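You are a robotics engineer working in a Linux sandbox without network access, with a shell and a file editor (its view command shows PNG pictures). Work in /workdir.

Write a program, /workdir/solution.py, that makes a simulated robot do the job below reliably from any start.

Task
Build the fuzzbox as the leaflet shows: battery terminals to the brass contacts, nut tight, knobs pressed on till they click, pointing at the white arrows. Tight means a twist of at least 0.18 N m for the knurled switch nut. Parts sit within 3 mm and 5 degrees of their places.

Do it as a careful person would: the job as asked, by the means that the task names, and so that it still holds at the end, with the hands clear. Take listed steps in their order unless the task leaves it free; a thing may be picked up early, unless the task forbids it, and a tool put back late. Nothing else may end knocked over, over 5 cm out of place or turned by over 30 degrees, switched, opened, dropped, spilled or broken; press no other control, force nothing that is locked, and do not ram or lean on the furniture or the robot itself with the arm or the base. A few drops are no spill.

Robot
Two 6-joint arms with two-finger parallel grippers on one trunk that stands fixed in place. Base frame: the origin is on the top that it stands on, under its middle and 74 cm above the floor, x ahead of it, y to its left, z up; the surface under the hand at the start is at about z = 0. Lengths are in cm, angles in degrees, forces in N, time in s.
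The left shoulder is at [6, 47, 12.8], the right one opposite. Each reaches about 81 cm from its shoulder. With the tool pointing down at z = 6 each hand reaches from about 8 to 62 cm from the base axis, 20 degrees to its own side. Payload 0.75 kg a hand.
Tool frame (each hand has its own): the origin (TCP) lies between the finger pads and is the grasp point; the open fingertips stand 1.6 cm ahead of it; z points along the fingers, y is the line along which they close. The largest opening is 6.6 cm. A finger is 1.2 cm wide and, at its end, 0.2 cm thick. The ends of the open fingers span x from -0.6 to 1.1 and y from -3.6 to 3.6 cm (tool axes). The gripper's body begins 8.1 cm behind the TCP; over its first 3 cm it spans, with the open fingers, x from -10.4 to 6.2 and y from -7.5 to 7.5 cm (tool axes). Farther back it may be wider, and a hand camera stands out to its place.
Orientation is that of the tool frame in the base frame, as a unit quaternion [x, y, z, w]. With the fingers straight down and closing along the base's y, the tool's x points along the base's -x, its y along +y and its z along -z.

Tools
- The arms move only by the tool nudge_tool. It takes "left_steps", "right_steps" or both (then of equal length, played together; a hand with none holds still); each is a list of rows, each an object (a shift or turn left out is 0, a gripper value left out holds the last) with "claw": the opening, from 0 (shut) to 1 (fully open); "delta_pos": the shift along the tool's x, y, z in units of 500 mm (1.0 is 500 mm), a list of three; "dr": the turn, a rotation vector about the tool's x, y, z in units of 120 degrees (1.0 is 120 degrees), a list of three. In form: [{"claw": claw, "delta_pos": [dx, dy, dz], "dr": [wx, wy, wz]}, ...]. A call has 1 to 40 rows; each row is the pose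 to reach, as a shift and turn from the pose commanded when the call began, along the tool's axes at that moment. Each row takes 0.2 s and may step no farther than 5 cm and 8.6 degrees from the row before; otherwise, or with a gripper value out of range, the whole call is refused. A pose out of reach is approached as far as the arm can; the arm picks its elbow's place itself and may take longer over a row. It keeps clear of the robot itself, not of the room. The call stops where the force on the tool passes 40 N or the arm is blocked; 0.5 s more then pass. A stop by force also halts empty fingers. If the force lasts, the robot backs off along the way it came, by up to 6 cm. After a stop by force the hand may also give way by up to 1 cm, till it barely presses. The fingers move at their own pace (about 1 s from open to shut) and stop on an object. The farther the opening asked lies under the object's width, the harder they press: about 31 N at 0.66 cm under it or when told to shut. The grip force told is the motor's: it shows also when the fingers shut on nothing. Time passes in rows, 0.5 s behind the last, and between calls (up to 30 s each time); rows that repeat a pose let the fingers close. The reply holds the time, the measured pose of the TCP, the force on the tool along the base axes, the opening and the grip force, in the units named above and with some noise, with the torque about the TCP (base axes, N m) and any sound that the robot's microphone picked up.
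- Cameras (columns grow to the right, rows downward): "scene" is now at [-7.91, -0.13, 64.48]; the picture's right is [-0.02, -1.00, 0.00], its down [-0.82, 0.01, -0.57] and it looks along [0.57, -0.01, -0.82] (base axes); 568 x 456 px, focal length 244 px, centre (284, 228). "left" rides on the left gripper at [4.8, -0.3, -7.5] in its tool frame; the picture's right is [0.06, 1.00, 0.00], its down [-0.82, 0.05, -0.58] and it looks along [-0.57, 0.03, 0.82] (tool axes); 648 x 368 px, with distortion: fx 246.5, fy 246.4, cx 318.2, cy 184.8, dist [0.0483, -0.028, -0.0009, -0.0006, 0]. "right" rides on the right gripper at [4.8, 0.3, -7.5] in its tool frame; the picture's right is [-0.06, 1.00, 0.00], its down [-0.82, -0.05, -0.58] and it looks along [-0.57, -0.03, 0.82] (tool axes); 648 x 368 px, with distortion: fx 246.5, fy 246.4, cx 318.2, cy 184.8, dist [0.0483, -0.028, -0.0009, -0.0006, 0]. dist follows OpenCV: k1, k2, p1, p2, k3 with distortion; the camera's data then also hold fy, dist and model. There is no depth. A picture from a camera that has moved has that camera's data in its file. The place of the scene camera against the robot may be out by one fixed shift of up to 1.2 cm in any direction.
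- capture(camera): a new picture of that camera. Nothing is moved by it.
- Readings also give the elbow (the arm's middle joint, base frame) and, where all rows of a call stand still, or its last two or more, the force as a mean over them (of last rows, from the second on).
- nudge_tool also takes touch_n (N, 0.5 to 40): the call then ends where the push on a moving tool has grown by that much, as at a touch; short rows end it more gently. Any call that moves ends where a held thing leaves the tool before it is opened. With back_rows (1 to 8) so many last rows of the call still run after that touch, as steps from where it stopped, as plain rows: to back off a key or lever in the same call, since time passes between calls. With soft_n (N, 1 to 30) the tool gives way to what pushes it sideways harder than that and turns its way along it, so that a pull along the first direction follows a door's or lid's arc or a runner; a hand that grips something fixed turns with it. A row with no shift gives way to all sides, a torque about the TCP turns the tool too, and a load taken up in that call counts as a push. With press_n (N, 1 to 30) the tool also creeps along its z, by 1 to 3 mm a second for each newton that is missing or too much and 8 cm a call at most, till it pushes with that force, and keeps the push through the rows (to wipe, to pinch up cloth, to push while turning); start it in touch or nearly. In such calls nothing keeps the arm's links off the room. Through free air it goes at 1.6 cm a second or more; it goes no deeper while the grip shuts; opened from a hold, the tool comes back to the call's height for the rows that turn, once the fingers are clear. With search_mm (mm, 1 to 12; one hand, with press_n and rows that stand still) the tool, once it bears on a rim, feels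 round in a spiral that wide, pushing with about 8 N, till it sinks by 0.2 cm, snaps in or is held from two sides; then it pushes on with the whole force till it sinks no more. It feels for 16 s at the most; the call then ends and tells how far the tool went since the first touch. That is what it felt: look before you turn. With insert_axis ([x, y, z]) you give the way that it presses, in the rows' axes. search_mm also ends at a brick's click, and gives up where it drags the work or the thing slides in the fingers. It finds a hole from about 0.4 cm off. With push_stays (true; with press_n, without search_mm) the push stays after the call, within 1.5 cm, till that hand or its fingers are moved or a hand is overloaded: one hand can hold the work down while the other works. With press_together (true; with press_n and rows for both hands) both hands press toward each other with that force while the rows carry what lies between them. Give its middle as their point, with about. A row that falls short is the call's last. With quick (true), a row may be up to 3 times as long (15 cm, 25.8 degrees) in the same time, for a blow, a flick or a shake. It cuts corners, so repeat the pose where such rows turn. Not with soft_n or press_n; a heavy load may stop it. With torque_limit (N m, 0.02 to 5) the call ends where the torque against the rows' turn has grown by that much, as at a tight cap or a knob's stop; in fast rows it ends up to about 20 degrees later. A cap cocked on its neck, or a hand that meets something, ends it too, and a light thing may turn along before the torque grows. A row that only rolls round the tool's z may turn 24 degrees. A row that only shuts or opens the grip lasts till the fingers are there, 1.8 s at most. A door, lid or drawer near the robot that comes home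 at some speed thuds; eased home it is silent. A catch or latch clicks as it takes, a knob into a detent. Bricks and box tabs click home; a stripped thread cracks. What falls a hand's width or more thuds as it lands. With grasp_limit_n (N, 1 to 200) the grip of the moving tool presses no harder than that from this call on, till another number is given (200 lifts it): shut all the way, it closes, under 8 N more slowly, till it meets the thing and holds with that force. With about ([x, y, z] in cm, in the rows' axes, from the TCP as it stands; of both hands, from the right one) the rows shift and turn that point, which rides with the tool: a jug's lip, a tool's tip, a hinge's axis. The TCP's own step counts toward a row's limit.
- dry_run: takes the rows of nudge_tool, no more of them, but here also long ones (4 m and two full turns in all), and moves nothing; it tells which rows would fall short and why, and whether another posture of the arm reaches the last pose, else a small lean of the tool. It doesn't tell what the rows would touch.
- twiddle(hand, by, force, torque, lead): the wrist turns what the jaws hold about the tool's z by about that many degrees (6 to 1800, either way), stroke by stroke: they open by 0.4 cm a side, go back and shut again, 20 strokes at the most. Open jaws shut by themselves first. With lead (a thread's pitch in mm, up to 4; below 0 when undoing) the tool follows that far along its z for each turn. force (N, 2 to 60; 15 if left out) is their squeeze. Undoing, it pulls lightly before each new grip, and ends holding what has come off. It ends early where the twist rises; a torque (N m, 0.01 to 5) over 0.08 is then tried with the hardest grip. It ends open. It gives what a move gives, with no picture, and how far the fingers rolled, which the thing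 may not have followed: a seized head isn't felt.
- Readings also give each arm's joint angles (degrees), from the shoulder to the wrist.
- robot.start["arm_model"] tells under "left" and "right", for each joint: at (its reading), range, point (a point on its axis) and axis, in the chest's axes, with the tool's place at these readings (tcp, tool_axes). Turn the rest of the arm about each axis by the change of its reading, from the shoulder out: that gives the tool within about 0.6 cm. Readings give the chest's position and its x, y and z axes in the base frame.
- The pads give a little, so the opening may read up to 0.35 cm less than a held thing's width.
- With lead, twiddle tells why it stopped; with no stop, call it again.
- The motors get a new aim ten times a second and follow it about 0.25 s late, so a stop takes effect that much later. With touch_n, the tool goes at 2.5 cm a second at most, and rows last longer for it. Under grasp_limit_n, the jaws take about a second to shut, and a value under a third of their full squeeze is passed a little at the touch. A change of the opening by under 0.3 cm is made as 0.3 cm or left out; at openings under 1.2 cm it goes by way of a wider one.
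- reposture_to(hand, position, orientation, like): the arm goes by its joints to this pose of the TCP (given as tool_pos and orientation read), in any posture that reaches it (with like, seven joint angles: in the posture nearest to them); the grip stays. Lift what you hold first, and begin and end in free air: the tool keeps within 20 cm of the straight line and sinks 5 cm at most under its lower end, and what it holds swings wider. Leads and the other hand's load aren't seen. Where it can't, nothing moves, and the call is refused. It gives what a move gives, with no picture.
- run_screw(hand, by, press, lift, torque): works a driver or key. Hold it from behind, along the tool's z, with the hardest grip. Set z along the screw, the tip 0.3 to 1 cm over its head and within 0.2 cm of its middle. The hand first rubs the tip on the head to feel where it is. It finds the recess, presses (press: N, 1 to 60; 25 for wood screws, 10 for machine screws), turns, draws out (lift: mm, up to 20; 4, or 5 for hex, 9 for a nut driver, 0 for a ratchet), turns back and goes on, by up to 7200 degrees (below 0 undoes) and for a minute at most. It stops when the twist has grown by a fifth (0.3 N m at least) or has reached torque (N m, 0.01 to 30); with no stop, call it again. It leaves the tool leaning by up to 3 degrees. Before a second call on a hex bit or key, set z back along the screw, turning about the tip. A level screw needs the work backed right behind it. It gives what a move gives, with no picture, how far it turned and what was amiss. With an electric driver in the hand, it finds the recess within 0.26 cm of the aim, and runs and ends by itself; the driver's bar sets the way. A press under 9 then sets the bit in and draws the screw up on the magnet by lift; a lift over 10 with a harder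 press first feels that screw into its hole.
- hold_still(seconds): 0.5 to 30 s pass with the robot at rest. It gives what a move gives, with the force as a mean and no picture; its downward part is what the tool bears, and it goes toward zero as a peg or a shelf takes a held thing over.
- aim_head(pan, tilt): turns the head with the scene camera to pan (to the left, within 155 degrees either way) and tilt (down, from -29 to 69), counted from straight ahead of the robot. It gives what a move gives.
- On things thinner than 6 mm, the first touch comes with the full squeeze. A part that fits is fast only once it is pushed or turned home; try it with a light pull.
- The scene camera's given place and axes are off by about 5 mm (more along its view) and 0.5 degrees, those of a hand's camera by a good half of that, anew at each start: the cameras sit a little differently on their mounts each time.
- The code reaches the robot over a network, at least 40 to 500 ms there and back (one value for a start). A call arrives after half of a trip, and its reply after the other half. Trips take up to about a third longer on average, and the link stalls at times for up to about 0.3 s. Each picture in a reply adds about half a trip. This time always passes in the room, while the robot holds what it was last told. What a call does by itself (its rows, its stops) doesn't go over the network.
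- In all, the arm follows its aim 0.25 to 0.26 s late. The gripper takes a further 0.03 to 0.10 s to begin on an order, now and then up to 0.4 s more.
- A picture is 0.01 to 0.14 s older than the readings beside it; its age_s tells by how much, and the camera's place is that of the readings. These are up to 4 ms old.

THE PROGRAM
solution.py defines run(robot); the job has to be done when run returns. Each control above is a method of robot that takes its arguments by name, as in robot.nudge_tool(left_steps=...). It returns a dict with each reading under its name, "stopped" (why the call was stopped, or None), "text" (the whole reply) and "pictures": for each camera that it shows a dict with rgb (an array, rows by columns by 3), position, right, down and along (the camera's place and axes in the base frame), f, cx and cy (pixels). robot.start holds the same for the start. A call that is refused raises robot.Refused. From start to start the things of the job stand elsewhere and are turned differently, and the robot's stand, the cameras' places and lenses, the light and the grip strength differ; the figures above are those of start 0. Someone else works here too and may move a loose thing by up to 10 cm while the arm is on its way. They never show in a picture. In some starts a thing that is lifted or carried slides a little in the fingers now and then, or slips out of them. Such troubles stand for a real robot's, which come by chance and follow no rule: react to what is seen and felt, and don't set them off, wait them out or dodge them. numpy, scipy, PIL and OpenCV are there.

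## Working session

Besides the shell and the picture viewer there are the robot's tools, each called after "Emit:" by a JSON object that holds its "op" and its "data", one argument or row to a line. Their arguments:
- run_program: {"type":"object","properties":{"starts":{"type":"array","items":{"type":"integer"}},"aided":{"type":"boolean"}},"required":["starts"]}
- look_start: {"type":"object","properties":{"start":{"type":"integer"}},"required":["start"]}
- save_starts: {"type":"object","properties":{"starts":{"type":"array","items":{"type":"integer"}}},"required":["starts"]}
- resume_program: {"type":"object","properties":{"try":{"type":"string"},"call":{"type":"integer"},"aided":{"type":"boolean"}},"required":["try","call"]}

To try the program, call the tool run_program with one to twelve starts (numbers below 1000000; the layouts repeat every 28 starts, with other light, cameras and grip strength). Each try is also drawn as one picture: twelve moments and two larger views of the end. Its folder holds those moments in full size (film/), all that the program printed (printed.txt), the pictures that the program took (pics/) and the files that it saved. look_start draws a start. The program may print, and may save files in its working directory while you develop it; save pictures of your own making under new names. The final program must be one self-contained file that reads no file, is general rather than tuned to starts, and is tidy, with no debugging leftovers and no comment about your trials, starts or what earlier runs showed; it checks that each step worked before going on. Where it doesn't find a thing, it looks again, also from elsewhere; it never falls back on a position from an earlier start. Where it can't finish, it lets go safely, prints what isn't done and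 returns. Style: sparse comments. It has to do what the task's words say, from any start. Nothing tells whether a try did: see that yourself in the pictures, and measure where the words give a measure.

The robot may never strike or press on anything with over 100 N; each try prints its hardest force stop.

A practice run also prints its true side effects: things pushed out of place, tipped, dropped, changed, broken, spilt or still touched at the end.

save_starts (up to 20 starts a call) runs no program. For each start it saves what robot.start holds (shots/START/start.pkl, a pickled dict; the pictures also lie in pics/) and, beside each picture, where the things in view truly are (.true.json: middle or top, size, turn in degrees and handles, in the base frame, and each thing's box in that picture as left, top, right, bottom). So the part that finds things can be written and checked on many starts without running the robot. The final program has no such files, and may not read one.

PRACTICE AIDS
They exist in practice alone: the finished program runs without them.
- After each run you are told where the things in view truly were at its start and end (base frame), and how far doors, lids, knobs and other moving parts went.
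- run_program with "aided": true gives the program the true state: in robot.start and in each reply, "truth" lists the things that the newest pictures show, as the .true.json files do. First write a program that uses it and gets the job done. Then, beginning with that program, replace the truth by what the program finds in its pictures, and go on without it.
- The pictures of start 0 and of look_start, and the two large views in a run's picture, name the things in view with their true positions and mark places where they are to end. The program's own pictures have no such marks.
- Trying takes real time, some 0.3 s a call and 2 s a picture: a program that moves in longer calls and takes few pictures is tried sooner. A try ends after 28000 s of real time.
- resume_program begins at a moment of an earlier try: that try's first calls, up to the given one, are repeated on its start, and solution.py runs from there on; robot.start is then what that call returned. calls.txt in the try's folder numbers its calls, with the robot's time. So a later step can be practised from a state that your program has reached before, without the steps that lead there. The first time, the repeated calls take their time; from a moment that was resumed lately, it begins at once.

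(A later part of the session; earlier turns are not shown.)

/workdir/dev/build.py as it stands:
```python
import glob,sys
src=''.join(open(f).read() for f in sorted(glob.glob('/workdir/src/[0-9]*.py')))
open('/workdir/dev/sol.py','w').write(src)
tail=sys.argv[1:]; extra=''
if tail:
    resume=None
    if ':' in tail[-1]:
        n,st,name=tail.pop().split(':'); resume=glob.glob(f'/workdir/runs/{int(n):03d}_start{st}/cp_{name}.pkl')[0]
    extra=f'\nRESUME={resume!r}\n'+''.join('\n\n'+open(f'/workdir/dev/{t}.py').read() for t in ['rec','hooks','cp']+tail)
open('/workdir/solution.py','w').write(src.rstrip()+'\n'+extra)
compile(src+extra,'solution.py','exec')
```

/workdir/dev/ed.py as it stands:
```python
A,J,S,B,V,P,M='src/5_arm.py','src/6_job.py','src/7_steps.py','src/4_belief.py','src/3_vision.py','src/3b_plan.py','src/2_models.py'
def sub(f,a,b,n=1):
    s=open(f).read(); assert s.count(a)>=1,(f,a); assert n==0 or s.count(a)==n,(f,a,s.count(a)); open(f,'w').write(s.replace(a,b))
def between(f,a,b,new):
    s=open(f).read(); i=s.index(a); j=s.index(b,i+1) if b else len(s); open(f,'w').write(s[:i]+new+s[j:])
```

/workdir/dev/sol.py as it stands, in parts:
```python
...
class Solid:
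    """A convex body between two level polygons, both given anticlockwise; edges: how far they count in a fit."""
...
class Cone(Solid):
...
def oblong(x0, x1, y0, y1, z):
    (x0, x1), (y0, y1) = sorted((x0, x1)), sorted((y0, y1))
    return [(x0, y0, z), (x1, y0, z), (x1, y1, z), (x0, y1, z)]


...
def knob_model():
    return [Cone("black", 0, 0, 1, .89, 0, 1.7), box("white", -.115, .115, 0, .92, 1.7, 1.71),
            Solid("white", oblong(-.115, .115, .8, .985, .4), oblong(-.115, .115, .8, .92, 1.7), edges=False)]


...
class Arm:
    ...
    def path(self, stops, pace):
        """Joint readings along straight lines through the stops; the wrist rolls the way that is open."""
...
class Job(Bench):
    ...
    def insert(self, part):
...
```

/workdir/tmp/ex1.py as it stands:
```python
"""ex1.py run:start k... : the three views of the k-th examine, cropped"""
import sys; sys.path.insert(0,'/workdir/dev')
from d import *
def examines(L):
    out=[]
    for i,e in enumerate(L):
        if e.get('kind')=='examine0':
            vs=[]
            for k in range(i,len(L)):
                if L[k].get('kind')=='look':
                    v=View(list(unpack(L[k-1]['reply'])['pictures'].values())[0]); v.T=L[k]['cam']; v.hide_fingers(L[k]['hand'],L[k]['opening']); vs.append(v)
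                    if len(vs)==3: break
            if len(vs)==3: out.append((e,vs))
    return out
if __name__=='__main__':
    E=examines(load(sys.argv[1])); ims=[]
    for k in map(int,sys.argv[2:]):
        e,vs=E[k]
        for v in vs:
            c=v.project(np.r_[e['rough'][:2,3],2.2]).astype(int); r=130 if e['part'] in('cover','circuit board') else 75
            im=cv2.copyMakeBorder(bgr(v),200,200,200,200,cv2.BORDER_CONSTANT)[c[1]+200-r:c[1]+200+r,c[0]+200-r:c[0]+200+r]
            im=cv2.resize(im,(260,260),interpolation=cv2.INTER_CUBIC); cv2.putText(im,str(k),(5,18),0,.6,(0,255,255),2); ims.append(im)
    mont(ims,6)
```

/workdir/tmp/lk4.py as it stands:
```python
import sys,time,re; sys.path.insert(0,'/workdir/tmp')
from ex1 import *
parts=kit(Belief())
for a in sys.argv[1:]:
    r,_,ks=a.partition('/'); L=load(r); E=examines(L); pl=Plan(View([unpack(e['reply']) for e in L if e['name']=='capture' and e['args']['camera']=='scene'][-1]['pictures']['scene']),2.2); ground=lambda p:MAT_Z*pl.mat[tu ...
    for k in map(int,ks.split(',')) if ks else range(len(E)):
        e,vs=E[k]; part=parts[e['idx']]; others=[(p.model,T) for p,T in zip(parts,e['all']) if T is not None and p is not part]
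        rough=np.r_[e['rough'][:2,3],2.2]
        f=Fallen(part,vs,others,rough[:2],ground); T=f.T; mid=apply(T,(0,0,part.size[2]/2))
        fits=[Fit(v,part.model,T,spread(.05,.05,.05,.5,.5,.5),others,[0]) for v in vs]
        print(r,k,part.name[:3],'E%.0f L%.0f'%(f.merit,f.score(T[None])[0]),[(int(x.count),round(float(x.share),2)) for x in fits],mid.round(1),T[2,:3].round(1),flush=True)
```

```bash
cd /workdir && grep "EXAMINE" runs/058_start83/dev.txt | cat -n | awk '$4=="True" || ($5 ~ /^\[3[01]/)' | cut -c1-90; (timeout 550 python3 tmp/lk4.py 58:79 58:72 58:75 58:83/0,1,6,16,28,31 > tmp/lk_old.txt 2>&1) ; python3 - <<'EOF'
import sys; sys.path.insert(0,'dev')
from ed import *
sub(M,"""            Solid("white", oblong(-.115, .115, .8, .985, .4), oblong(-.115, .115, .8, .92, 1.7), edges=False)]""","""            Solid("white", oblong(-.115, .115, .8, .985, .4), oblong(-.115, .115, .8, .92, 1.7), edges=False),
            Cone("tin", 0, 0, .99, .99, -.005, 0), Cone("black", 0, 0, .3, .3, -.01, -.005)]""")
EOF
python3 dev/build.py full; cat tmp/lk_old.txt
```

```text
     1	EXAMINE knob True [42.23 -9.91  1.25] yaw -62 up [-0.02  0.03  1.  ]
     2	EXAMINE knob True [ 40.25 -17.7    1.29] yaw -90 up [-0.02  0.03  1.  ]
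     4	EXAMINE knob False [30.74  4.74  3.33] yaw -27 up [ 0.54 -0.3  -0.79]
     7	EXAMINE knob False [31.73  4.11  2.1 ] yaw 9 up [-0.57 -0.82 -0.  ]
     9	EXAMINE knob False [30.76  4.32  3.44] yaw -135 up [-0.73 -0.21 -0.66]
    16	EXAMINE knob False [31.7   4.83  2.87] yaw -42 up [ 0.07  0.04 -1.  ]
    19	EXAMINE knob False [30.83  4.44  1.9 ] yaw 172 up [0.68 0.41 0.6 ]
    21	EXAMINE knob False [30.89  4.04  6.47] yaw -171 up [ 0.   -0.04 -1.  ]
    23	EXAMINE knob False [30.73 35.38  1.1 ] yaw -94 up [-0.5  -0.87 -0.01]
    29	EXAMINE knob True [31.78  4.78  2.84] yaw -47 up [ 0.05 -0.   -1.  ]
    32	EXAMINE knob True [31.79  4.75  1.15] yaw -159 up [-0.02  0.05  1.  ]
58:79 0 nut E125 L79 [(67, 0.88), (73, 0.97), (76, 1.0)] [38.1 10.6  1.7] [0. 0. 1.]
58:79 1 kno E49 L100 [(38, 0.84), (24, 0.59), (38, 0.9)] [33.5  4.7  2. ] [-0. -0. -1.]
58:79 2 kno E43 L101 [(35, 0.83), (26, 0.58), (33, 0.82)] [33.5  4.7  2. ] [-0. -0. -1.]
58:79 3 kno E42 L97 [(35, 0.8), (24, 0.57), (35, 0.8)] [33.5  4.7  2. ] [-0.  0. -1.]
58:79 4 kno E53 L99 [(38, 0.84), (27, 0.63), (40, 0.98)] [33.5  4.7  2. ] [-0. -0. -1.]
58:79 5 kno E72 L93 [(46, 0.98), (35, 0.88), (43, 0.98)] [38.1  4.   2. ] [-0.  0. -1.]
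58:79 6 kno E73 L89 [(45, 0.98), (38, 0.75), (50, 0.96)] [38.1 14.3  1.9] [-0.4 -0.9 -0. ]
58:79 7 kno E90 L92 [(51, 0.94), (53, 0.98), (50, 0.96)] [38.  16.3  1.9] [-0.  0.  1.]
58:79 8 kno E91 L94 [(53, 0.96), (52, 0.96), (53, 0.91)] [36.1 15.4  1.9] [0. 0. 1.]
58:79 9 kno E85 L87 [(50, 0.91), (50, 0.91), (49, 1.0)] [36.3 -6.4  1.9] [0. 0. 1.]
58:79 10 kno E91 L90 [(54, 0.98), (54, 0.95), (49, 0.92)] [ 39.6 -16.9   2. ] [-0.  0.  1.]
58:72 0 kno E97 L95 [(50, 0.96), (57, 1.0), (57, 0.97)] [37.7 -8.1  1.9] [0. 0. 1.]
58:72 1 kno E97 L98 [(52, 0.98), (55, 0.96), (57, 1.0)] [ 40.  -13.5   1.9] [-0.  0.  1.]
58:72 2 kno E-18 L47 [(12, 0.29), (15, 0.36), (1, 0.03)] [ 28.3 -20.7   1.8] [ 0.6 -0.6 -0.6]
58:72 3 kno E-14 L7 [(18, 0.33), (19, 0.35), (5, 0.16)] [ 24.7 -13.1   1.4] [-0.  1. -0.]
58:72 4 kno E41 L69 [(32, 0.76), (33, 0.63), (24, 0.92)] [32.   4.4  1.8] [0. 0. 1.]
58:75 0 kno E93 L87 [(53, 0.95), (54, 0.98), (54, 0.92)] [37.3 -7.8  2. ] [0. 0. 1.]
58:75 1 kno E91 L90 [(54, 1.0), (52, 0.91), (51, 0.94)] [ 34.4 -16.3   2. ] [-0.  0.  1.]
58:75 2 kno E-12 L20 [(19, 0.39), (21, 0.37), (16, 0.25)] [ 24.5 -13.9   1.8] [-0.3 -1.   0. ]
58:75 3 kno E-18 L37 [(16, 0.3), (11, 0.26), (7, 0.21)] [ 28.2 -13.4   1.8] [-0.5 -0.5  0.7]
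58:75 4 kno E42 L67 [(32, 0.78), (38, 0.79), (14, 0.88)] [31.   4.4  1.9] [-0.   0.1  1. ]
58:83 0 kno E92 L96 [(50, 1.0), (53, 0.95), (53, 0.96)] [42.2 -9.9  2.1] [-0.  0.  1.]
58:83 1 kno E92 L90 [(51, 0.94), (52, 0.98), (54, 0.96)] [ 40.2 -17.7   2.1] [-0.  0.  1.]
58:83 6 kno E9 L26 [(14, 0.88), (0, 0.0), (8, 0.47)] [31.6  4.9  2. ] [-0. -1. -0.]
58:83 16 kno E-26 L36 [(12, 0.3), (15, 0.27), (1, 0.03)] [ 25.  -20.9   1.9] [-0.6  0.  -0.8]
58:83 28 kno E27 L87 [(28, 0.6), (23, 0.51), (22, 0.96)] [31.8  4.8  1.6] [-0.  0. -1.]
58:83 31 kno E61 L102 [(46, 0.81), (45, 0.75), (32, 0.84)] [31.8  4.8  1.9] [-0.  0.  1.]
```

```bash
cd /workdir && timeout 550 python3 tmp/lk4.py 58:79 58:72 58:75 58:83/0,1,6,16,28,31
```

```text
58:79 0 nut E125 L79 [(67, 0.88), (73, 0.97), (76, 1.0)] [38.1 10.6  1.7] [0. 0. 1.]
58:79 1 kno E100 L71 [(59, 0.88), (57, 0.84), (65, 0.96)] [33.4  4.7  2.1] [-0.  0. -1.]
58:79 2 kno E96 L71 [(56, 0.86), (59, 0.86), (63, 0.9)] [33.4  4.7  2.1] [-0. -0. -1.]
58:79 3 kno E98 L70 [(59, 0.88), (60, 0.88), (59, 0.89)] [33.5  4.7  2.1] [-0.  0. -1.]
58:79 4 kno E104 L71 [(58, 0.85), (63, 0.9), (65, 0.98)] [33.4  4.7  2.1] [-0.  0. -1.]
58:79 5 kno E112 L65 [(60, 0.9), (63, 0.91), (72, 1.0)] [38.1  4.   2. ] [-0.  0. -1.]
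58:79 6 kno E20 L85 [(32, 0.55), (36, 0.65), (20, 0.36)] [38.1 14.3  2. ] [-0.  0.  1.]
58:79 7 kno E91 L95 [(52, 0.93), (54, 0.98), (50, 0.96)] [38.  16.3  1.9] [-0.  0.  1.]
58:79 8 kno E91 L99 [(54, 0.96), (51, 0.96), (52, 0.91)] [36.1 15.4  1.9] [0. 0. 1.]
58:79 9 kno E86 L89 [(50, 0.91), (50, 0.91), (50, 1.0)] [36.3 -6.4  1.9] [0. 0. 1.]
58:79 10 kno E91 L91 [(53, 0.98), (54, 0.95), (50, 0.93)] [ 39.6 -16.9   2. ] [-0.  0.  1.]
58:72 0 kno E96 L96 [(52, 0.96), (56, 0.98), (56, 0.97)] [37.7 -8.1  1.9] [-0.  0.  1.]
58:72 1 kno E98 L102 [(53, 1.0), (55, 0.96), (56, 1.0)] [ 40.  -13.5   1.9] [-0.  0.  1.]
58:72 2 kno E-24 L51 [(14, 0.27), (13, 0.25), (8, 0.19)] [ 28.3 -20.6   1.6] [-0.6 -0.6  0.5]
58:72 3 kno E-42 L29 [(13, 0.24), (4, 0.08), (7, 0.11)] [ 26.1 -13.7   1.9] [-0.2 -0.9  0.5]
58:72 4 kno E40 L70 [(29, 0.72), (34, 0.63), (25, 0.93)] [32.   4.4  1.8] [0. 0. 1.]
58:75 0 kno E92 L88 [(53, 0.95), (54, 0.96), (53, 0.91)] [37.3 -7.8  1.9] [0. 0. 1.]
58:75 1 kno E92 L92 [(54, 1.0), (51, 0.89), (53, 0.96)] [ 34.4 -16.3   2. ] [-0.  0.  1.]
58:75 2 kno E-14 L10 [(19, 0.3), (20, 0.33), (16, 0.32)] [ 24.3 -12.9   1.5] [-0. -1. -0.]
58:75 3 kno E-18 L40 [(14, 0.29), (14, 0.27), (13, 0.27)] [ 28.1 -13.5   1.6] [ 0.1 -0.8  0.6]
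58:75 4 kno E41 L70 [(31, 0.76), (38, 0.79), (14, 0.88)] [31.   4.4  1.9] [-0.   0.1  1. ]
58:83 0 kno E91 L97 [(50, 1.0), (53, 0.95), (52, 0.96)] [42.2 -9.9  2.1] [-0.  0.  1.]
58:83 1 kno E93 L91 [(51, 0.94), (54, 0.98), (54, 0.96)] [ 40.2 -17.7   2.1] [-0.  0.  1.]
58:83 6 kno E5 L26 [(10, 0.5), (0, 0.0), (11, 0.55)] [31.6  5.   2. ] [ 0. -1.  0.]
58:83 16 kno E-25 L17 [(16, 0.22), (20, 0.31), (13, 0.28)] [ 24.7 -20.2   1.8] [-0. -1. -0.]
58:83 28 kno E47 L89 [(31, 0.72), (40, 0.67), (31, 0.89)] [31.7  4.7  1.9] [0.  0.1 1. ]
58:83 31 kno E59 L103 [(45, 0.82), (42, 0.72), (31, 0.89)] [31.8  4.8  1.9] [-0.   0.1  1. ]
```

```bash
cd /workdir && python3 - <<'EOF'
import sys; sys.path.insert(0,'dev')
from ed import *
sub(M,'''Cone("tin", 0, 0, .99, .99, -.005, 0), Cone("black", 0, 0, .3, .3, -.01, -.005)]''','''Cone("mirror", 0, 0, .99, .99, -.005, 0), Cone("black", 0, 0, .3, .3, -.01, -.005)]''')
EOF
python3 dev/build.py full; timeout 550 python3 tmp/lk4.py 58:79/1,2,5,6,7 58:72/2,3,4 58:75/2,4 58:83/6,28,31 55:17 57:56 56:16
```

```text
58:79 1 kno E100 L77 [(66, 0.9), (58, 0.82), (60, 0.91)] [33.4  4.7  2.1] [ 0. -0. -1.]
58:79 2 kno E93 L79 [(55, 0.85), (60, 0.86), (59, 0.87)] [33.4  4.7  2.1] [-0.  0. -1.]
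58:79 5 kno E110 L74 [(62, 0.9), (62, 0.93), (68, 0.97)] [38.1  4.   2. ] [-0.  0. -1.]
58:79 6 kno E86 L84 [(65, 0.97), (38, 0.75), (51, 0.98)] [38.1 14.3  1.9] [-0. -1. -0.]
58:79 7 kno E91 L95 [(52, 0.93), (54, 0.98), (50, 0.96)] [38.  16.3  1.9] [-0.  0.  1.]
58:72 2 kno E-25 L50 [(14, 0.37), (10, 0.18), (7, 0.16)] [ 28.4 -20.8   1.5] [-0.3  0.8  0.5]
58:72 3 kno E-48 L49 [(16, 0.2), (7, 0.15), (5, 0.08)] [ 26.1 -13.8   1.4] [-0.2 -0.8 -0.6]
58:72 4 kno E36 L70 [(26, 0.68), (32, 0.63), (24, 0.92)] [32.   4.4  1.8] [ 0. -0.  1.]
58:75 2 kno E-31 L38 [(9, 0.21), (17, 0.31), (5, 0.09)] [ 24.5 -13.4   1.6] [ 0.3 -0.5  0.8]
58:75 4 kno E41 L70 [(30, 0.75), (39, 0.78), (14, 0.88)] [31.   4.4  1.9] [-0.  0.  1.]
58:83 6 kno E7 L26 [(12, 0.6), (0, 0.0), (11, 0.52)] [31.5  5.   2. ] [-0.4 -0.9  0. ]
58:83 28 kno E47 L89 [(31, 0.72), (40, 0.67), (31, 0.89)] [31.7  4.7  1.9] [0.  0.1 1. ]
58:83 31 kno E57 L103 [(45, 0.82), (42, 0.72), (30, 0.83)] [31.8  4.8  1.9] [-0.  0.  1.]
55:17 0 kno E8 L128 [(37, 0.62), (29, 0.38), (14, 0.31)] [24.4  6.6  6.1] [ 0.3 -0.8 -0.4]
55:17 1 kno E87 L81 [(54, 0.96), (49, 0.78), (53, 1.0)] [34.  10.3  1.8] [-0.4  0.9 -0. ]
55:17 2 kno E97 L97 [(52, 0.96), (56, 0.97), (57, 0.98)] [33.9 11.7  1.7] [0. 0. 1.]
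55:17 3 kno E96 L89 [(55, 0.98), (53, 0.96), (55, 0.96)] [ 36.4 -10.3   2. ] [-0.  0.  1.]
55:17 4 kno E88 L98 [(50, 0.89), (49, 0.94), (56, 0.95)] [ 36.  -22.1   2.1] [-0.  0.  1.]
57:56 0 cir E334 L361 [(244, 0.95), (173, 0.67), (223, 0.91)] [ 26.3 -17.1   3.5] [0. 0. 1.]
57:56 1 cir E261 L282 [(236, 0.96), (125, 0.65), (173, 0.71)] [22.6 -5.2  3.1] [0.  0.3 1. ]
57:56 2 kno E77 L109 [(50, 0.96), (48, 0.89), (44, 0.79)] [33.3  6.4  1.8] [-0.  0.  1.]
57:56 3 kno E92 L94 [(51, 0.96), (52, 0.96), (54, 0.96)] [34.5 -7.5  1.8] [0. 0. 1.]
57:56 4 kno E94 L100 [(56, 0.97), (57, 1.0), (49, 0.89)] [ 41.3 -15.1   1.8] [0. 0. 1.]
56:16 0 kno E47 L78 [(26, 0.62), (54, 0.72), (23, 0.96)] [32.5  1.5  1.9] [-1.  -0.1 -0. ]
56:16 1 kno E85 L81 [(34, 0.87), (60, 0.95), (54, 0.96)] [ 37.9 -10.    2. ] [-1.   0.2 -0. ]
56:16 2 kno E91 L88 [(50, 0.96), (50, 0.98), (55, 0.96)] [ 38.  -10.7   2. ] [-0.  0.  1.]
```

```bash
cd /workdir && python3 dev/build.py full && grep -c "injected" solution.py; cat dev/sum.sh; cp -r src tmp/src_run59
```

```text
0
#!/bin/bash
# sum.sh RUN [start]
for d in $(ls -d /workdir/runs/$(printf %03d $1)_start${2:-*} | sort -V); do f=$d/dev.txt; [ -f $f ] || f=$d/printed.txt; echo "== $(basename $d)"; 
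awk '/^\[[0-9]+\]/{n=$1} /^trouble/{printf "%s %s; ",n,substr($0,10,45)} /^LOWER/{if($0~/False/){i=index($0,"off ["); split(substr($0,i+5),a," "); printf "%s %s-miss@%s; ",n,$2,a[3]}} /^CHECKPOINT/{printf "%s:%s ",$2,$4} /^turned|^nut height|^MISS knob/{printf "%s; ",$0} END{print ""}' $f; done
```

Emit:
{"op": "run_program", "data": {
  "starts": [73,84,85,86,87,88,89,90,91,92,93,94]
}}

```text
start 73: the program ran to its end; ended at 563 s after 336 calls; force stops 0; side effects: none; picture: runs/059_start73/film.png
truly, at the start (base frame, cm): yellow pedal battery middle [30.9, 22.1, 2.0], turned -120.0 degrees; fuzz circuit board middle [21.5, -17.0, 3.6], turned -90.0 degrees; orange pedal cover middle [22.5, 24.5, 2.8], turned -94.0 degrees; knurled switch nut middle [37.9, 13.5, 1.7], turned 105.0 degrees; black pedal knob middle [36.3, -3.1, 2.0], turned -72.0 degrees; black pedal knob middle [36.7, -10.5, 2.0], turned -87.0 degrees; black pedal knob middle [33.5, -16.4, 2.0], turned 104.0 degrees; pedal parts board middle [29.0, 4.0, 1.1], turned -90.0 degrees; fuzzbox leaflet middle [54.9, 3.8, 13.3], turned -91.0 degrees; pedal base middle [22.5, 4.0, 4.1], turned -90.0 degrees; teal t-shirt middle [54.2, -34.8, 4.4], its own corners (two of the hem, then the upper outer ends) [[44.8, -35.5, 0.3], [55.2, -32.9, 0.2], [46.1, -47.6, 1.2], [47.3, -28.8, 0.1]], the middle of its top edge [65.2, -38.0, 0.5], 12% lying open
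truly, at the end (base frame, cm): fuzz circuit board middle [22.1, 5.8, 5.0], turned -93.0 degrees; orange pedal cover middle [22.0, 4.0, 3.4], turned -94.0 degrees; knurled switch nut middle [21.7, -1.7, 5.7], turned 62.0 degrees; black pedal knob middle [22.3, 9.5, 6.1], turned -93.0 degrees; black pedal knob middle [22.1, 6.1, 6.1], turned -93.0 degrees; black pedal knob middle [21.9, 2.7, 6.1], turned -92.0 degrees; teal t-shirt middle [54.2, -34.8, 4.4], its own corners (two of the hem, then the upper outer ends) [[44.8, -35.5, 0.3], [55.2, -32.9, 0.2], [46.1, -47.6, 1.2], [47.3, -28.8, 0.1]], the middle of its top edge [65.2, -38.0, 0.5], 12% lying open; pedal parts board middle [29.0, 4.0, 1.1], turned -90.0 degrees; pedal base middle [22.1, 3.9, 4.1], turned -94.0 degrees; fuzzbox leaflet middle [54.9, 3.8, 13.3], turned -91.0 degrees
DONE

start 84: the program ran to its end; ended at 549 s after 354 calls; force stops 0; side effects: none; picture: runs/059_start84/film.png
truly, at the start (base frame, cm): yellow pedal battery middle [43.2, 20.1, 2.0], turned 105.0 degrees; fuzz circuit board middle [26.5, -17.0, 3.6], turned -90.0 degrees; orange pedal cover middle [16.6, 15.5, 2.4], turned -64.0 degrees; knurled switch nut middle [36.3, 12.4, 1.7], turned -55.0 degrees; black pedal knob middle [37.5, -2.0, 2.0], turned -65.0 degrees; black pedal knob middle [34.6, -7.4, 2.0], turned 103.0 degrees; black pedal knob middle [41.5, -15.0, 2.0], turned -137.0 degrees; pedal base middle [27.5, 4.0, 4.1], turned -90.0 degrees; pedal parts board middle [34.0, 4.0, 1.1], turned -90.0 degrees; fuzzbox leaflet middle [59.8, -1.9, 13.3], turned -90.0 degrees
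truly, at the end (base frame, cm): fuzz circuit board middle [27.0, 5.7, 5.0], turned -94.0 degrees; orange pedal cover middle [26.9, 3.9, 3.4], turned -95.0 degrees; knurled switch nut middle [26.4, -1.7, 5.7], turned -139.0 degrees; black pedal knob middle [27.3, 9.4, 6.1], turned -95.0 degrees; black pedal knob middle [27.1, 6.0, 6.1], turned -94.0 degrees; black pedal knob middle [26.8, 2.6, 6.1], turned -94.0 degrees; teal t-shirt middle [59.2, -34.8, 4.4], its own corners (two of the hem, then the upper outer ends) [[49.8, -35.6, 0.3], [60.2, -32.9, 0.2], [51.1, -47.6, 1.2], [52.3, -28.8, 0.1]], the middle of its top edge [70.2, -38.0, 0.5], 12% lying open; pedal base middle [26.9, 3.8, 4.1], turned -95.0 degrees; pedal parts board middle [34.0, 4.0, 1.1], turned -90.0 degrees
stopped in row 2 (left hand): ; DONE

start 85: the program ran to its end; ended at 481 s after 337 calls; force stops 0; side effects: none; picture: runs/059_start85/film.png
truly, at the start (base frame, cm): yellow pedal battery middle [39.9, 26.5, 2.0], turned -142.0 degrees; fuzz circuit board middle [26.5, -17.0, 3.6], turned -90.0 degrees; orange pedal cover middle [18.7, 16.2, 2.7], turned 180.0 degrees; knurled switch nut middle [35.6, 12.8, 1.7], turned 75.0 degrees; black pedal knob middle [42.5, -5.5, 2.0], turned -44.0 degrees; black pedal knob middle [37.5, -7.8, 2.0], turned -105.0 degrees; black pedal knob middle [39.3, -15.6, 2.0], turned -121.0 degrees; pedal base middle [27.5, 4.0, 4.1], turned -90.0 degrees; pedal parts board middle [34.0, 4.0, 1.1], turned -90.0 degrees; fuzzbox leaflet middle [60.3, 7.3, 13.3], turned -90.0 degrees; teal t-shirt middle [59.2, -34.8, 4.4], its own corners (two of the hem, then the upper outer ends) [[49.8, -35.6, 0.3], [60.2, -32.9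, 0.2], [51.1, -47.6, 1.2], [52.3, -28.8, 0.1]], the middle of its top edge [70.2, -38.0, 0.5], 12% lying open
truly, at the end (base frame, cm): fuzz circuit board middle [27.0, 5.7, 5.0], turned -95.0 degrees; orange pedal cover middle [26.9, 3.8, 3.4], turned -95.0 degrees; knurled switch nut middle [26.4, -1.7, 5.7], turned -22.0 degrees; black pedal knob middle [27.3, 9.3, 6.1], turned -96.0 degrees; black pedal knob middle [27.0, 6.0, 6.1], turned -95.0 degrees; black pedal knob middle [26.7, 2.6, 6.1], turned -96.0 degrees; teal t-shirt middle [59.2, -34.8, 4.4], its own corners (two of the hem, then the upper outer ends) [[49.8, -35.6, 0.3], [60.2, -32.9, 0.2], [51.1, -47.6, 1.2], [52.3, -28.8, 0.1]], the middle of its top edge [70.2, -38.0, 0.5], 12% lying open; pedal base middle [26.9, 3.8, 4.1], turned -95.0 degrees; pedal parts board middle [34.0, 4.0, 1.1], turned -90.0 degrees; fuzzbox leaflet middle [60.3, 7.3, 13.3], turned -90.0 degrees
DONE

start 86: the program ran to its end; ended at 562 s after 343 calls; force stops 0; side effects: none; picture: runs/059_start86/film.png
truly, at the start (base frame, cm): yellow pedal battery middle [37.3, 16.5, 2.0], turned 153.0 degrees; fuzz circuit board middle [26.5, -17.0, 3.6], turned -90.0 degrees; orange pedal cover middle [38.5, 28.7, 2.8], turned -20.0 degrees; knurled switch nut middle [43.3, 13.2, 1.7], turned -92.0 degrees; black pedal knob middle [35.2, -2.0, 2.0], turned -49.0 degrees; black pedal knob middle [40.2, -6.1, 2.0], turned -24.0 degrees; black pedal knob middle [43.5, -12.2, 2.0], turned 140.0 degrees; pedal base middle [27.5, 4.0, 4.1], turned -90.0 degrees; pedal parts board middle [34.0, 4.0, 1.1], turned -90.0 degrees; fuzzbox leaflet middle [59.2, 1.8, 13.3], turned -91.0 degrees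; teal t-shirt middle [59.2, -34.8, 4.4], its own corners (two of the hem, then the upper outer ends) [[49.8, -35.6, 0.3], [60.2, -32.9, 0.2], [51.1, -47.6, 1.2], [52.3, -28.8, 0.1]], the middle of its top edge [70.2, -38.0, 0.5], 12% lying open
truly, at the end (base frame, cm): fuzz circuit board middle [27.2, 5.7, 5.0], turned -93.0 degrees; orange pedal cover middle [27.1, 3.8, 3.4], turned -93.0 degrees; knurled switch nut middle [26.8, -1.7, 5.7], turned -47.0 degrees; black pedal knob middle [27.4, 9.4, 6.1], turned -91.0 degrees; black pedal knob middle [27.2, 6.0, 6.1], turned -92.0 degrees; black pedal knob middle [27.0, 2.6, 6.1], turned -92.0 degrees; teal t-shirt middle [59.2, -34.8, 4.4], its own corners (two of the hem, then the upper outer ends) [[49.8, -35.6, 0.3], [60.2, -32.9, 0.2], [51.1, -47.6, 1.2], [52.3, -28.8, 0.1]], the middle of its top edge [70.2, -38.0, 0.5], 12% lying open; pedal base middle [27.1, 3.9, 4.1], turned -93.0 degrees; pedal parts board middle [34.0, 4.0, 1.1], turned -90.0 degrees
the cover is not where it was; DONE

start 87: the program ran to its end; ended at 563 s after 347 calls; force stops 0; side effects: none; picture: runs/059_start87/film.png
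truly, at the start (base frame, cm): yellow pedal battery middle [34.8, 23.9, 2.0], turned -5.0 degrees; fuzz circuit board middle [26.5, -17.0, 3.6], turned -90.0 degrees; orange pedal cover middle [36.8, 31.0, 2.8], turned 7.0 degrees; knurled switch nut middle [42.3, 11.8, 1.7], turned 36.0 degrees; black pedal knob middle [43.3, -5.4, 2.0], turned -110.0 degrees; black pedal knob middle [38.3, -10.2, 2.0], turned 147.0 degrees; black pedal knob middle [41.5, -14.6, 2.0], turned 125.0 degrees; pedal base middle [27.5, 4.0, 4.1], turned -90.0 degrees; pedal parts board middle [34.0, 4.0, 1.1], turned -90.0 degrees; fuzzbox leaflet middle [58.5, 4.0, 13.3], turned -90.0 degrees; teal t-shirt middle [59.2, -34.8, 4.4], its own corners (two of the hem, then the upper outer ends) [[49.8, -35.6, 0.3], [60.2, -32.9, 0.2], [51.1, -47.6, 1.2], [52.3, -28.8, 0.1]], the middle of its top edge [70.2, -38.0, 0.5], 12% lying open
truly, at the end (base frame, cm): orange pedal cover middle [26.9, 3.7, 3.4], turned -95.0 degrees; knurled switch nut middle [26.5, -1.8, 5.7], turned 79.0 degrees; black pedal knob middle [27.4, 9.3, 6.1], turned -95.0 degrees; black pedal knob middle [27.1, 5.9, 6.1], turned -94.0 degrees; black pedal knob middle [26.8, 2.6, 6.1], turned -96.0 degrees; teal t-shirt middle [59.2, -34.8, 4.4], its own corners (two of the hem, then the upper outer ends) [[49.8, -35.6, 0.3], [60.2, -32.9, 0.2], [51.1, -47.6, 1.2], [52.3, -28.8, 0.1]], the middle of its top edge [70.2, -38.0, 0.5], 12% lying open; pedal base middle [26.9, 3.8, 4.1], turned -95.0 degrees; pedal parts board middle [34.0, 4.0, 1.1], turned -90.0 degrees
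DONE

start 88: the program ran to its end; ended at 616 s after 361 calls; force stops 0; side effects: none; picture: runs/059_start88/film.png
truly, at the start (base frame, cm): yellow pedal battery middle [35.0, 22.1, 2.0], turned -177.0 degrees; fuzz circuit board middle [26.5, -17.0, 3.6], turned -90.0 degrees; orange pedal cover middle [32.7, 29.5, 2.8], turned 4.0 degrees; knurled switch nut middle [38.5, 10.0, 1.7], turned -90.0 degrees; black pedal knob middle [37.5, -2.0, 2.0], turned -65.0 degrees; black pedal knob middle [41.9, -6.8, 2.0], turned 86.0 degrees; black pedal knob middle [38.6, -16.3, 2.0], turned -95.0 degrees; pedal base middle [27.5, 4.0, 4.1], turned -90.0 degrees; pedal parts board middle [34.0, 4.0, 1.1], turned -90.0 degrees; fuzzbox leaflet middle [60.0, 3.7, 13.3], turned -89.0 degrees; teal t-shirt middle [59.2, -34.8, 4.4], its own corners (two of the hem, then the upper outer ends) [[49.8, -35.6, 0.3], [60.2, -32.9, 0.2], [51.1, -47.6, 1.2], [52.3, -28.8, 0.1]], the middle of its top edge [70.2, -38.0, 0.5], 12% lying open
truly, at the end (base frame, cm): orange pedal cover middle [26.9, 3.8, 3.4], turned -95.0 degrees; knurled switch nut middle [26.4, -1.8, 5.7], turned -163.0 degrees; black pedal knob middle [27.3, 9.4, 6.1], turned -95.0 degrees; black pedal knob middle [27.0, 6.0, 6.1], turned -94.0 degrees; black pedal knob middle [26.7, 2.6, 6.1], turned -95.0 degrees; teal t-shirt middle [59.2, -34.8, 4.4], its own corners (two of the hem, then the upper outer ends) [[49.8, -35.6, 0.3], [60.2, -32.9, 0.2], [51.1, -47.6, 1.2], [52.3, -28.8, 0.1]], the middle of its top edge [70.2, -38.0, 0.5], 12% lying open; pedal base middle [26.9, 3.8, 4.1], turned -95.0 degrees; pedal parts board middle [34.0, 4.0, 1.1], turned -90.0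 degrees
DONE

start 89: the program ran to its end; ended at 623 s after 377 calls; force stops 0; side effects: none; picture: runs/059_start89/film.png
truly, at the start (base frame, cm): yellow pedal battery middle [42.9, 26.2, 2.0], turned -51.0 degrees; fuzz circuit board middle [26.5, -17.0, 3.6], turned -90.0 degrees; orange pedal cover middle [28.6, 27.3, 2.8], turned -73.0 degrees; knurled switch nut middle [38.6, 12.2, 1.7], turned 146.0 degrees; black pedal knob middle [37.7, -4.0, 2.0], turned -99.0 degrees; black pedal knob middle [40.7, -8.5, 2.0], turned 178.0 degrees; black pedal knob middle [42.9, -17.9, 2.0], turned 84.0 degrees; pedal base middle [27.5, 4.0, 4.1], turned -90.0 degrees; pedal parts board middle [34.0, 4.0, 1.1], turned -90.0 degrees; fuzzbox leaflet middle [59.9, 3.5, 13.3], turned -91.0 degrees; teal t-shirt middle [59.2, -34.8, 4.4], its own corners (two of the hem, then the upper outer ends) [[49.8, -35.6, 0.3], [60.2, -32.9, 0.2], [51.1, -47.6, 1.2], [52.3, -28.8, 0.1]], the middle of its top edge [70.2, -38.0, 0.5], 12% lying open
truly, at the end (base frame, cm): orange pedal cover middle [27.0, 3.9, 3.4], turned -94.0 degrees; knurled switch nut middle [26.7, -1.7, 5.7], turned 72.0 degrees; black pedal knob middle [27.5, 9.5, 6.1], turned -95.0 degrees; black pedal knob middle [27.2, 6.1, 6.1], turned -93.0 degrees; black pedal knob middle [26.9, 2.7, 6.1], turned -93.0 degrees; pedal base middle [27.0, 3.9, 4.1], turned -94.0 degrees; teal t-shirt middle [59.2, -34.8, 4.4], its own corners (two of the hem, then the upper outer ends) [[49.8, -35.6, 0.3], [60.2, -32.9, 0.2], [51.1, -47.6, 1.2], [52.3, -28.8, 0.1]], the middle of its top edge [70.2, -38.0, 0.5], 12% lying open; pedal parts board middle [34.0, 4.0, 1.1], turned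 -90.0 degrees
the battery is not where it wa; DONE

start 90: the program ran to its end; ended at 542 s after 354 calls; force stops 0; side effects: none; picture: runs/059_start90/film.png
truly, at the start (base frame, cm): yellow pedal battery middle [34.9, 27.3, 2.0], turned 15.0 degrees; fuzz circuit board middle [26.5, -17.0, 3.6], turned -90.0 degrees; orange pedal cover middle [27.5, 24.5, 2.8], turned -94.0 degrees; knurled switch nut middle [40.4, 12.9, 1.7], turned 79.0 degrees; black pedal knob middle [37.5, -2.0, 2.0], turned -65.0 degrees; black pedal knob middle [42.2, -7.8, 2.0], turned -28.0 degrees; black pedal knob middle [40.3, -15.6, 2.0], turned 36.0 degrees; pedal base middle [27.5, 4.0, 4.1], turned -90.0 degrees; pedal parts board middle [34.0, 4.0, 1.1], turned -90.0 degrees; fuzzbox leaflet middle [60.5, -0.4, 13.3], turned -90.0 degrees
truly, at the end (base frame, cm): orange pedal cover middle [27.0, 3.8, 3.4], turned -95.0 degrees; knurled switch nut middle [26.5, -1.7, 5.7], turned 36.0 degrees; black pedal knob middle [27.5, 9.4, 6.1], turned -94.0 degrees; black pedal knob middle [27.2, 6.0, 6.1], turned -94.0 degrees; black pedal knob middle [26.9, 2.6, 6.1], turned -95.0 degrees; teal t-shirt middle [59.2, -34.8, 4.4], its own corners (two of the hem, then the upper outer ends) [[49.8, -35.6, 0.3], [60.2, -32.9, 0.2], [51.1, -47.6, 1.2], [52.3, -28.8, 0.1]], the middle of its top edge [70.2, -38.0, 0.5], 12% lying open; pedal base middle [27.0, 3.8, 4.1], turned -95.0 degrees; pedal parts board middle [34.0, 4.0, 1.1], turned -90.0 degrees
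DONE

start 91: the program ran to its end; ended at 553 s after 348 calls; force stops 0; side effects: none; picture: runs/059_start91/film.png
truly, at the start (base frame, cm): yellow pedal battery middle [34.8, 22.0, 2.0], turned 152.0 degrees; fuzz circuit board middle [26.5, -17.0, 3.6], turned -90.0 degrees; orange pedal cover middle [37.3, 30.9, 2.8], turned 165.0 degrees; knurled switch nut middle [37.2, 13.6, 1.7], turned -78.0 degrees; black pedal knob middle [43.2, -5.3, 2.0], turned 102.0 degrees; black pedal knob middle [42.7, -12.2, 2.0], turned 61.0 degrees; black pedal knob middle [35.1, -16.5, 2.0], turned 116.0 degrees; pedal base middle [27.5, 4.0, 4.1], turned -90.0 degrees; pedal parts board middle [34.0, 4.0, 1.1], turned -90.0 degrees; fuzzbox leaflet middle [59.8, 5.5, 13.3], turned -90.0 degrees
truly, at the end (base frame, cm): orange pedal cover middle [27.5, 4.0, 3.4], turned -91.0 degrees; knurled switch nut middle [27.3, -1.6, 5.7], turned -141.0 degrees; black pedal knob middle [27.6, 9.6, 6.1], turned -91.0 degrees; black pedal knob middle [27.5, 6.2, 6.1], turned -93.0 degrees; black pedal knob middle [27.3, 2.8, 6.1], turned -91.0 degrees; teal t-shirt middle [59.2, -34.8, 4.4], its own corners (two of the hem, then the upper outer ends) [[49.8, -35.6, 0.3], [60.2, -32.9, 0.2], [51.1, -47.6, 1.2], [52.3, -28.8, 0.1]], the middle of its top edge [70.2, -38.0, 0.5], 12% lying open; pedal base middle [27.4, 4.0, 4.1], turned -91.0 degrees; pedal parts board middle [34.0, 4.0, 1.1], turned -90.0 degrees
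DONE

start 92: the program ran to its end; ended at 557 s after 351 calls; force stops 0; side effects: none; picture: runs/059_start92/film.png
truly, at the start (base frame, cm): yellow pedal battery middle [37.7, 28.4, 2.0], turned 34.0 degrees; fuzz circuit board middle [26.5, -17.0, 3.6], turned -90.0 degrees; orange pedal cover middle [27.3, 18.5, 2.8], turned 172.0 degrees; knurled switch nut middle [42.1, 11.7, 1.7], turned 25.0 degrees; black pedal knob middle [40.1, -3.9, 2.0], turned -25.0 degrees; black pedal knob middle [37.5, -7.8, 2.0], turned -105.0 degrees; black pedal knob middle [41.5, -13.9, 2.0], turned -71.0 degrees; pedal base middle [27.5, 4.0, 4.1], turned -90.0 degrees; pedal parts board middle [34.0, 4.0, 1.1], turned -90.0 degrees; fuzzbox leaflet middle [59.0, 1.7, 13.3], turned -90.0 degrees; teal t-shirt middle [59.2, -34.8, 4.4], its own corners (two of the hem, then the upper outer ends) [[49.8, -35.6, 0.3], [60.2, -32.9, 0.2], [51.1, -47.6, 1.2], [52.3, -28.8, 0.1]], the middle of its top edge [70.2, -38.0, 0.5], 12% lying open
truly, at the end (base frame, cm): fuzz circuit board middle [27.1, 5.5, 5.0], turned -94.0 degrees; orange pedal cover middle [27.0, 3.6, 3.4], turned -94.0 degrees; knurled switch nut middle [26.6, -1.9, 5.7], turned -19.0 degrees; black pedal knob middle [27.3, 9.2, 6.1], turned -96.0 degrees; black pedal knob middle [27.1, 5.8, 6.1], turned -95.0 degrees; black pedal knob middle [26.8, 2.4, 6.1], turned -93.0 degrees; teal t-shirt middle [59.2, -34.8, 4.4], its own corners (two of the hem, then the upper outer ends) [[49.8, -35.6, 0.3], [60.2, -32.9, 0.2], [51.1, -47.6, 1.2], [52.3, -28.8, 0.1]], the middle of its top edge [70.2, -38.0, 0.5], 12% lying open; pedal base middle [27.0, 3.7, 4.1], turned -94.0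 degrees; pedal parts board middle [34.0, 4.0, 1.1], turned -90.0 degrees
DONE

start 93: the program ran to its end; ended at 497 s after 336 calls; force stops 0; side effects: none; picture: runs/059_start93/film.png
truly, at the start (base frame, cm): yellow pedal battery middle [39.3, 27.8, 2.0], turned -36.0 degrees; fuzz circuit board middle [26.5, -17.0, 3.6], turned -90.0 degrees; orange pedal cover middle [27.5, 24.5, 2.8], turned -94.0 degrees; knurled switch nut middle [37.4, 21.8, 1.7], turned 117.0 degrees; black pedal knob middle [37.5, -2.0, 2.0], turned -65.0 degrees; black pedal knob middle [34.8, -6.1, 2.0], turned -87.0 degrees; black pedal knob middle [37.9, -11.7, 2.0], turned 77.0 degrees; pedal base middle [27.5, 4.0, 4.1], turned -90.0 degrees; pedal parts board middle [34.0, 4.0, 1.1], turned -90.0 degrees; fuzzbox leaflet middle [59.7, 2.8, 13.3], turned -88.0 degrees; teal t-shirt middle [59.2, -34.8, 4.4], its own corners (two of the hem, then the upper outer ends) [[49.8, -35.6, 0.3], [60.2, -32.9, 0.2], [51.1, -47.6, 1.2], [52.3, -28.8, 0.1]], the middle of its top edge [70.2, -38.0, 0.5], 12% lying open
truly, at the end (base frame, cm): orange pedal cover middle [27.1, 3.8, 3.4], turned -93.0 degrees; knurled switch nut middle [26.8, -1.8, 5.7], turned 31.0 degrees; black pedal knob middle [27.5, 9.3, 6.1], turned -96.0 degrees; black pedal knob middle [27.2, 6.0, 6.1], turned -94.0 degrees; black pedal knob middle [27.0, 2.6, 6.1], turned -92.0 degrees; teal t-shirt middle [59.2, -34.8, 4.4], its own corners (two of the hem, then the upper outer ends) [[49.8, -35.6, 0.3], [60.2, -32.9, 0.2], [51.1, -47.6, 1.2], [52.3, -28.8, 0.1]], the middle of its top edge [70.2, -38.0, 0.5], 12% lying open; pedal base middle [27.1, 3.8, 4.1], turned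 -93.0 degrees; pedal parts board middle [34.0, 4.0, 1.1], turned -90.0 degrees
DONE

start 94: the program ran to its end; ended at 679 s after 342 calls; force stops 0; side effects: none; picture: runs/059_start94/film.png
truly, at the start (base frame, cm): yellow pedal battery middle [42.1, 14.5, 2.0], turned -114.0 degrees; fuzz circuit board middle [26.5, -17.0, 3.6], turned -90.0 degrees; orange pedal cover middle [22.2, 19.1, 2.8], turned -5.0 degrees; knurled switch nut middle [35.3, 11.8, 1.7], turned -167.0 degrees; black pedal knob middle [39.3, -3.3, 2.0], turned 112.0 degrees; black pedal knob middle [43.2, -5.3, 2.0], turned 175.0 degrees; black pedal knob middle [42.3, -15.9, 2.0], turned 78.0 degrees; pedal base middle [27.5, 4.0, 4.1], turned -90.0 degrees; pedal parts board middle [34.0, 4.0, 1.1], turned -90.0 degrees; fuzzbox leaflet middle [59.6, 0.8, 13.3], turned -93.0 degrees; teal t-shirt middle [59.2, -34.8, 4.4], its own corners (two of the hem, then the upper outer ends) [[49.8, -35.6, 0.3], [60.2, -32.9, 0.2], [51.1, -47.6, 1.2], [52.3, -28.8, 0.1]], the middle of its top edge [70.2, -38.0, 0.5], 12% lying open
truly, at the end (base frame, cm): orange pedal cover middle [27.0, 3.8, 3.4], turned -94.0 degrees; knurled switch nut middle [26.5, -1.8, 5.7], turned 103.0 degrees; black pedal knob middle [27.5, 9.4, 6.1], turned -95.0 degrees; black pedal knob middle [27.2, 6.0, 6.1], turned -94.0 degrees; black pedal knob middle [26.9, 2.6, 6.1], turned -94.0 degrees; teal t-shirt middle [59.2, -34.8, 4.4], its own corners (two of the hem, then the upper outer ends) [[49.8, -35.6, 0.3], [60.2, -32.9, 0.2], [51.1, -47.6, 1.2], [52.3, -28.8, 0.1]], the middle of its top edge [70.2, -38.0, 0.5], 12% lying open; pedal base middle [27.0, 3.8, 4.1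], turned -94.0 degrees; pedal parts board middle [34.0, 4.0, 1.1], turned -90.0 degrees
DONE
```

```bash
cd /workdir && for d in $(ls -d runs/059_* | sort -V); do echo -n "$(basename $d): "; grep -c -i "click\|snap" $d/dev.txt | tr '\n' ' '; grep -i "twist" $d/dev.txt | tail -1 | cut -c1-100 | tr '\n' ' '; grep "^trouble" $d/dev.txt | cut -c1-90 | tr '\n' ';'; echo; done; grep -n -B6 -A3 "^trouble" runs/059_start84/dev.txt | cut -c1-150; grep -n "R roll\|L roll" runs/059_start93/dev.txt | tail -5 | cut -c1-150
```

```text
059_start73: 3 
059_start84: 3 trouble: stopped in row 2 (left hand): the held thing left the tool; the commanded pose is;
059_start85: 3 
059_start86: 3 trouble: the cover is not where it was;
059_start87: 3 
059_start88: 3 
059_start89: 3 trouble: the battery is not where it was;
059_start90: 3 
059_start91: 3 
059_start92: 3 
059_start93: 3 
059_start94: 3 
116-  [92] left cover ok  n=224 sh=0.86 su=1.5 [ 0.01  0.09 -0.08  0.5   0.26  0.05]
117-[93] t=164.9 Ls [16.47 15.15  5.04] y-64 err [ 0.02 -0.08  0.07] [0.  0.2 0.1] f [-0.6 -0.7  2.8] w 6.6   
118-[94] t=165.9 Ls [16.58 15.2   3.95] y-64 err [ 0.03 -0.03  0.05] [ 0.   0.2 -0.1] f [-0.1  0.8  2.3] w 6.6   
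119-  [95] left cover ok  n=209 sh=0.86 su=1.1 [-0.02  0.06  0.01  0.18  0.06 -0.04]
120-[96] L grip 0.0 -> 5.73 f [ 0.3 -1.   1. ]  
121-[97] t=169.9 L  [16.61 15.14  5.93] y-65 err [-0.04 -0.09  0.06] [-0.2  0.1 -0.1] f [-1.5 -0.1  0.5] w 0.0  stopped in row 2 (left hand): the held
122:trouble: stopped in row 2 (left hand): the held thing left the tool; the commanded pose is now the measured one
123-[100] L RESYNC [26.99 34.95 20.16]
124-[100] t=175.0 L  [27. 35. 20.] y-30 err [-0.01 -0.05  0.16] [-0.9 -0.6  0.1] f [ 2.5 -0.7  1.2] w 0.0   
125-[103] t=181.5 L  [24.53 17.7  16.49] y-163 err [ 0.01  0.   -0.1 ] [0.1 0.1 0.3] f [-2.1  3.5 -1.7] w 0.0   
259:[205] R roll 2 -> 133 tw 0.25 w 2.52 z 7.07 f [0.6 2.7 0.1]  
260:[206] R roll 4 -> 129 tw 0.29 w 2.52 z 7.08 f [-1.4 -0.9 -0.3]  
261:[207] R roll 4 -> 125 tw 0.33 w 2.52 z 7.07 f [-1.   0.1 -0.2]  
262:[208] R roll 2 -> 123 tw 0.32 w 2.52 z 7.06 f [-1.7  1.9 -0.4]  
438:[328] L roll 2 -> 4 tw -0.02 w 1.88 z 7.30 f [-1.4  4.5  0.4]  
```

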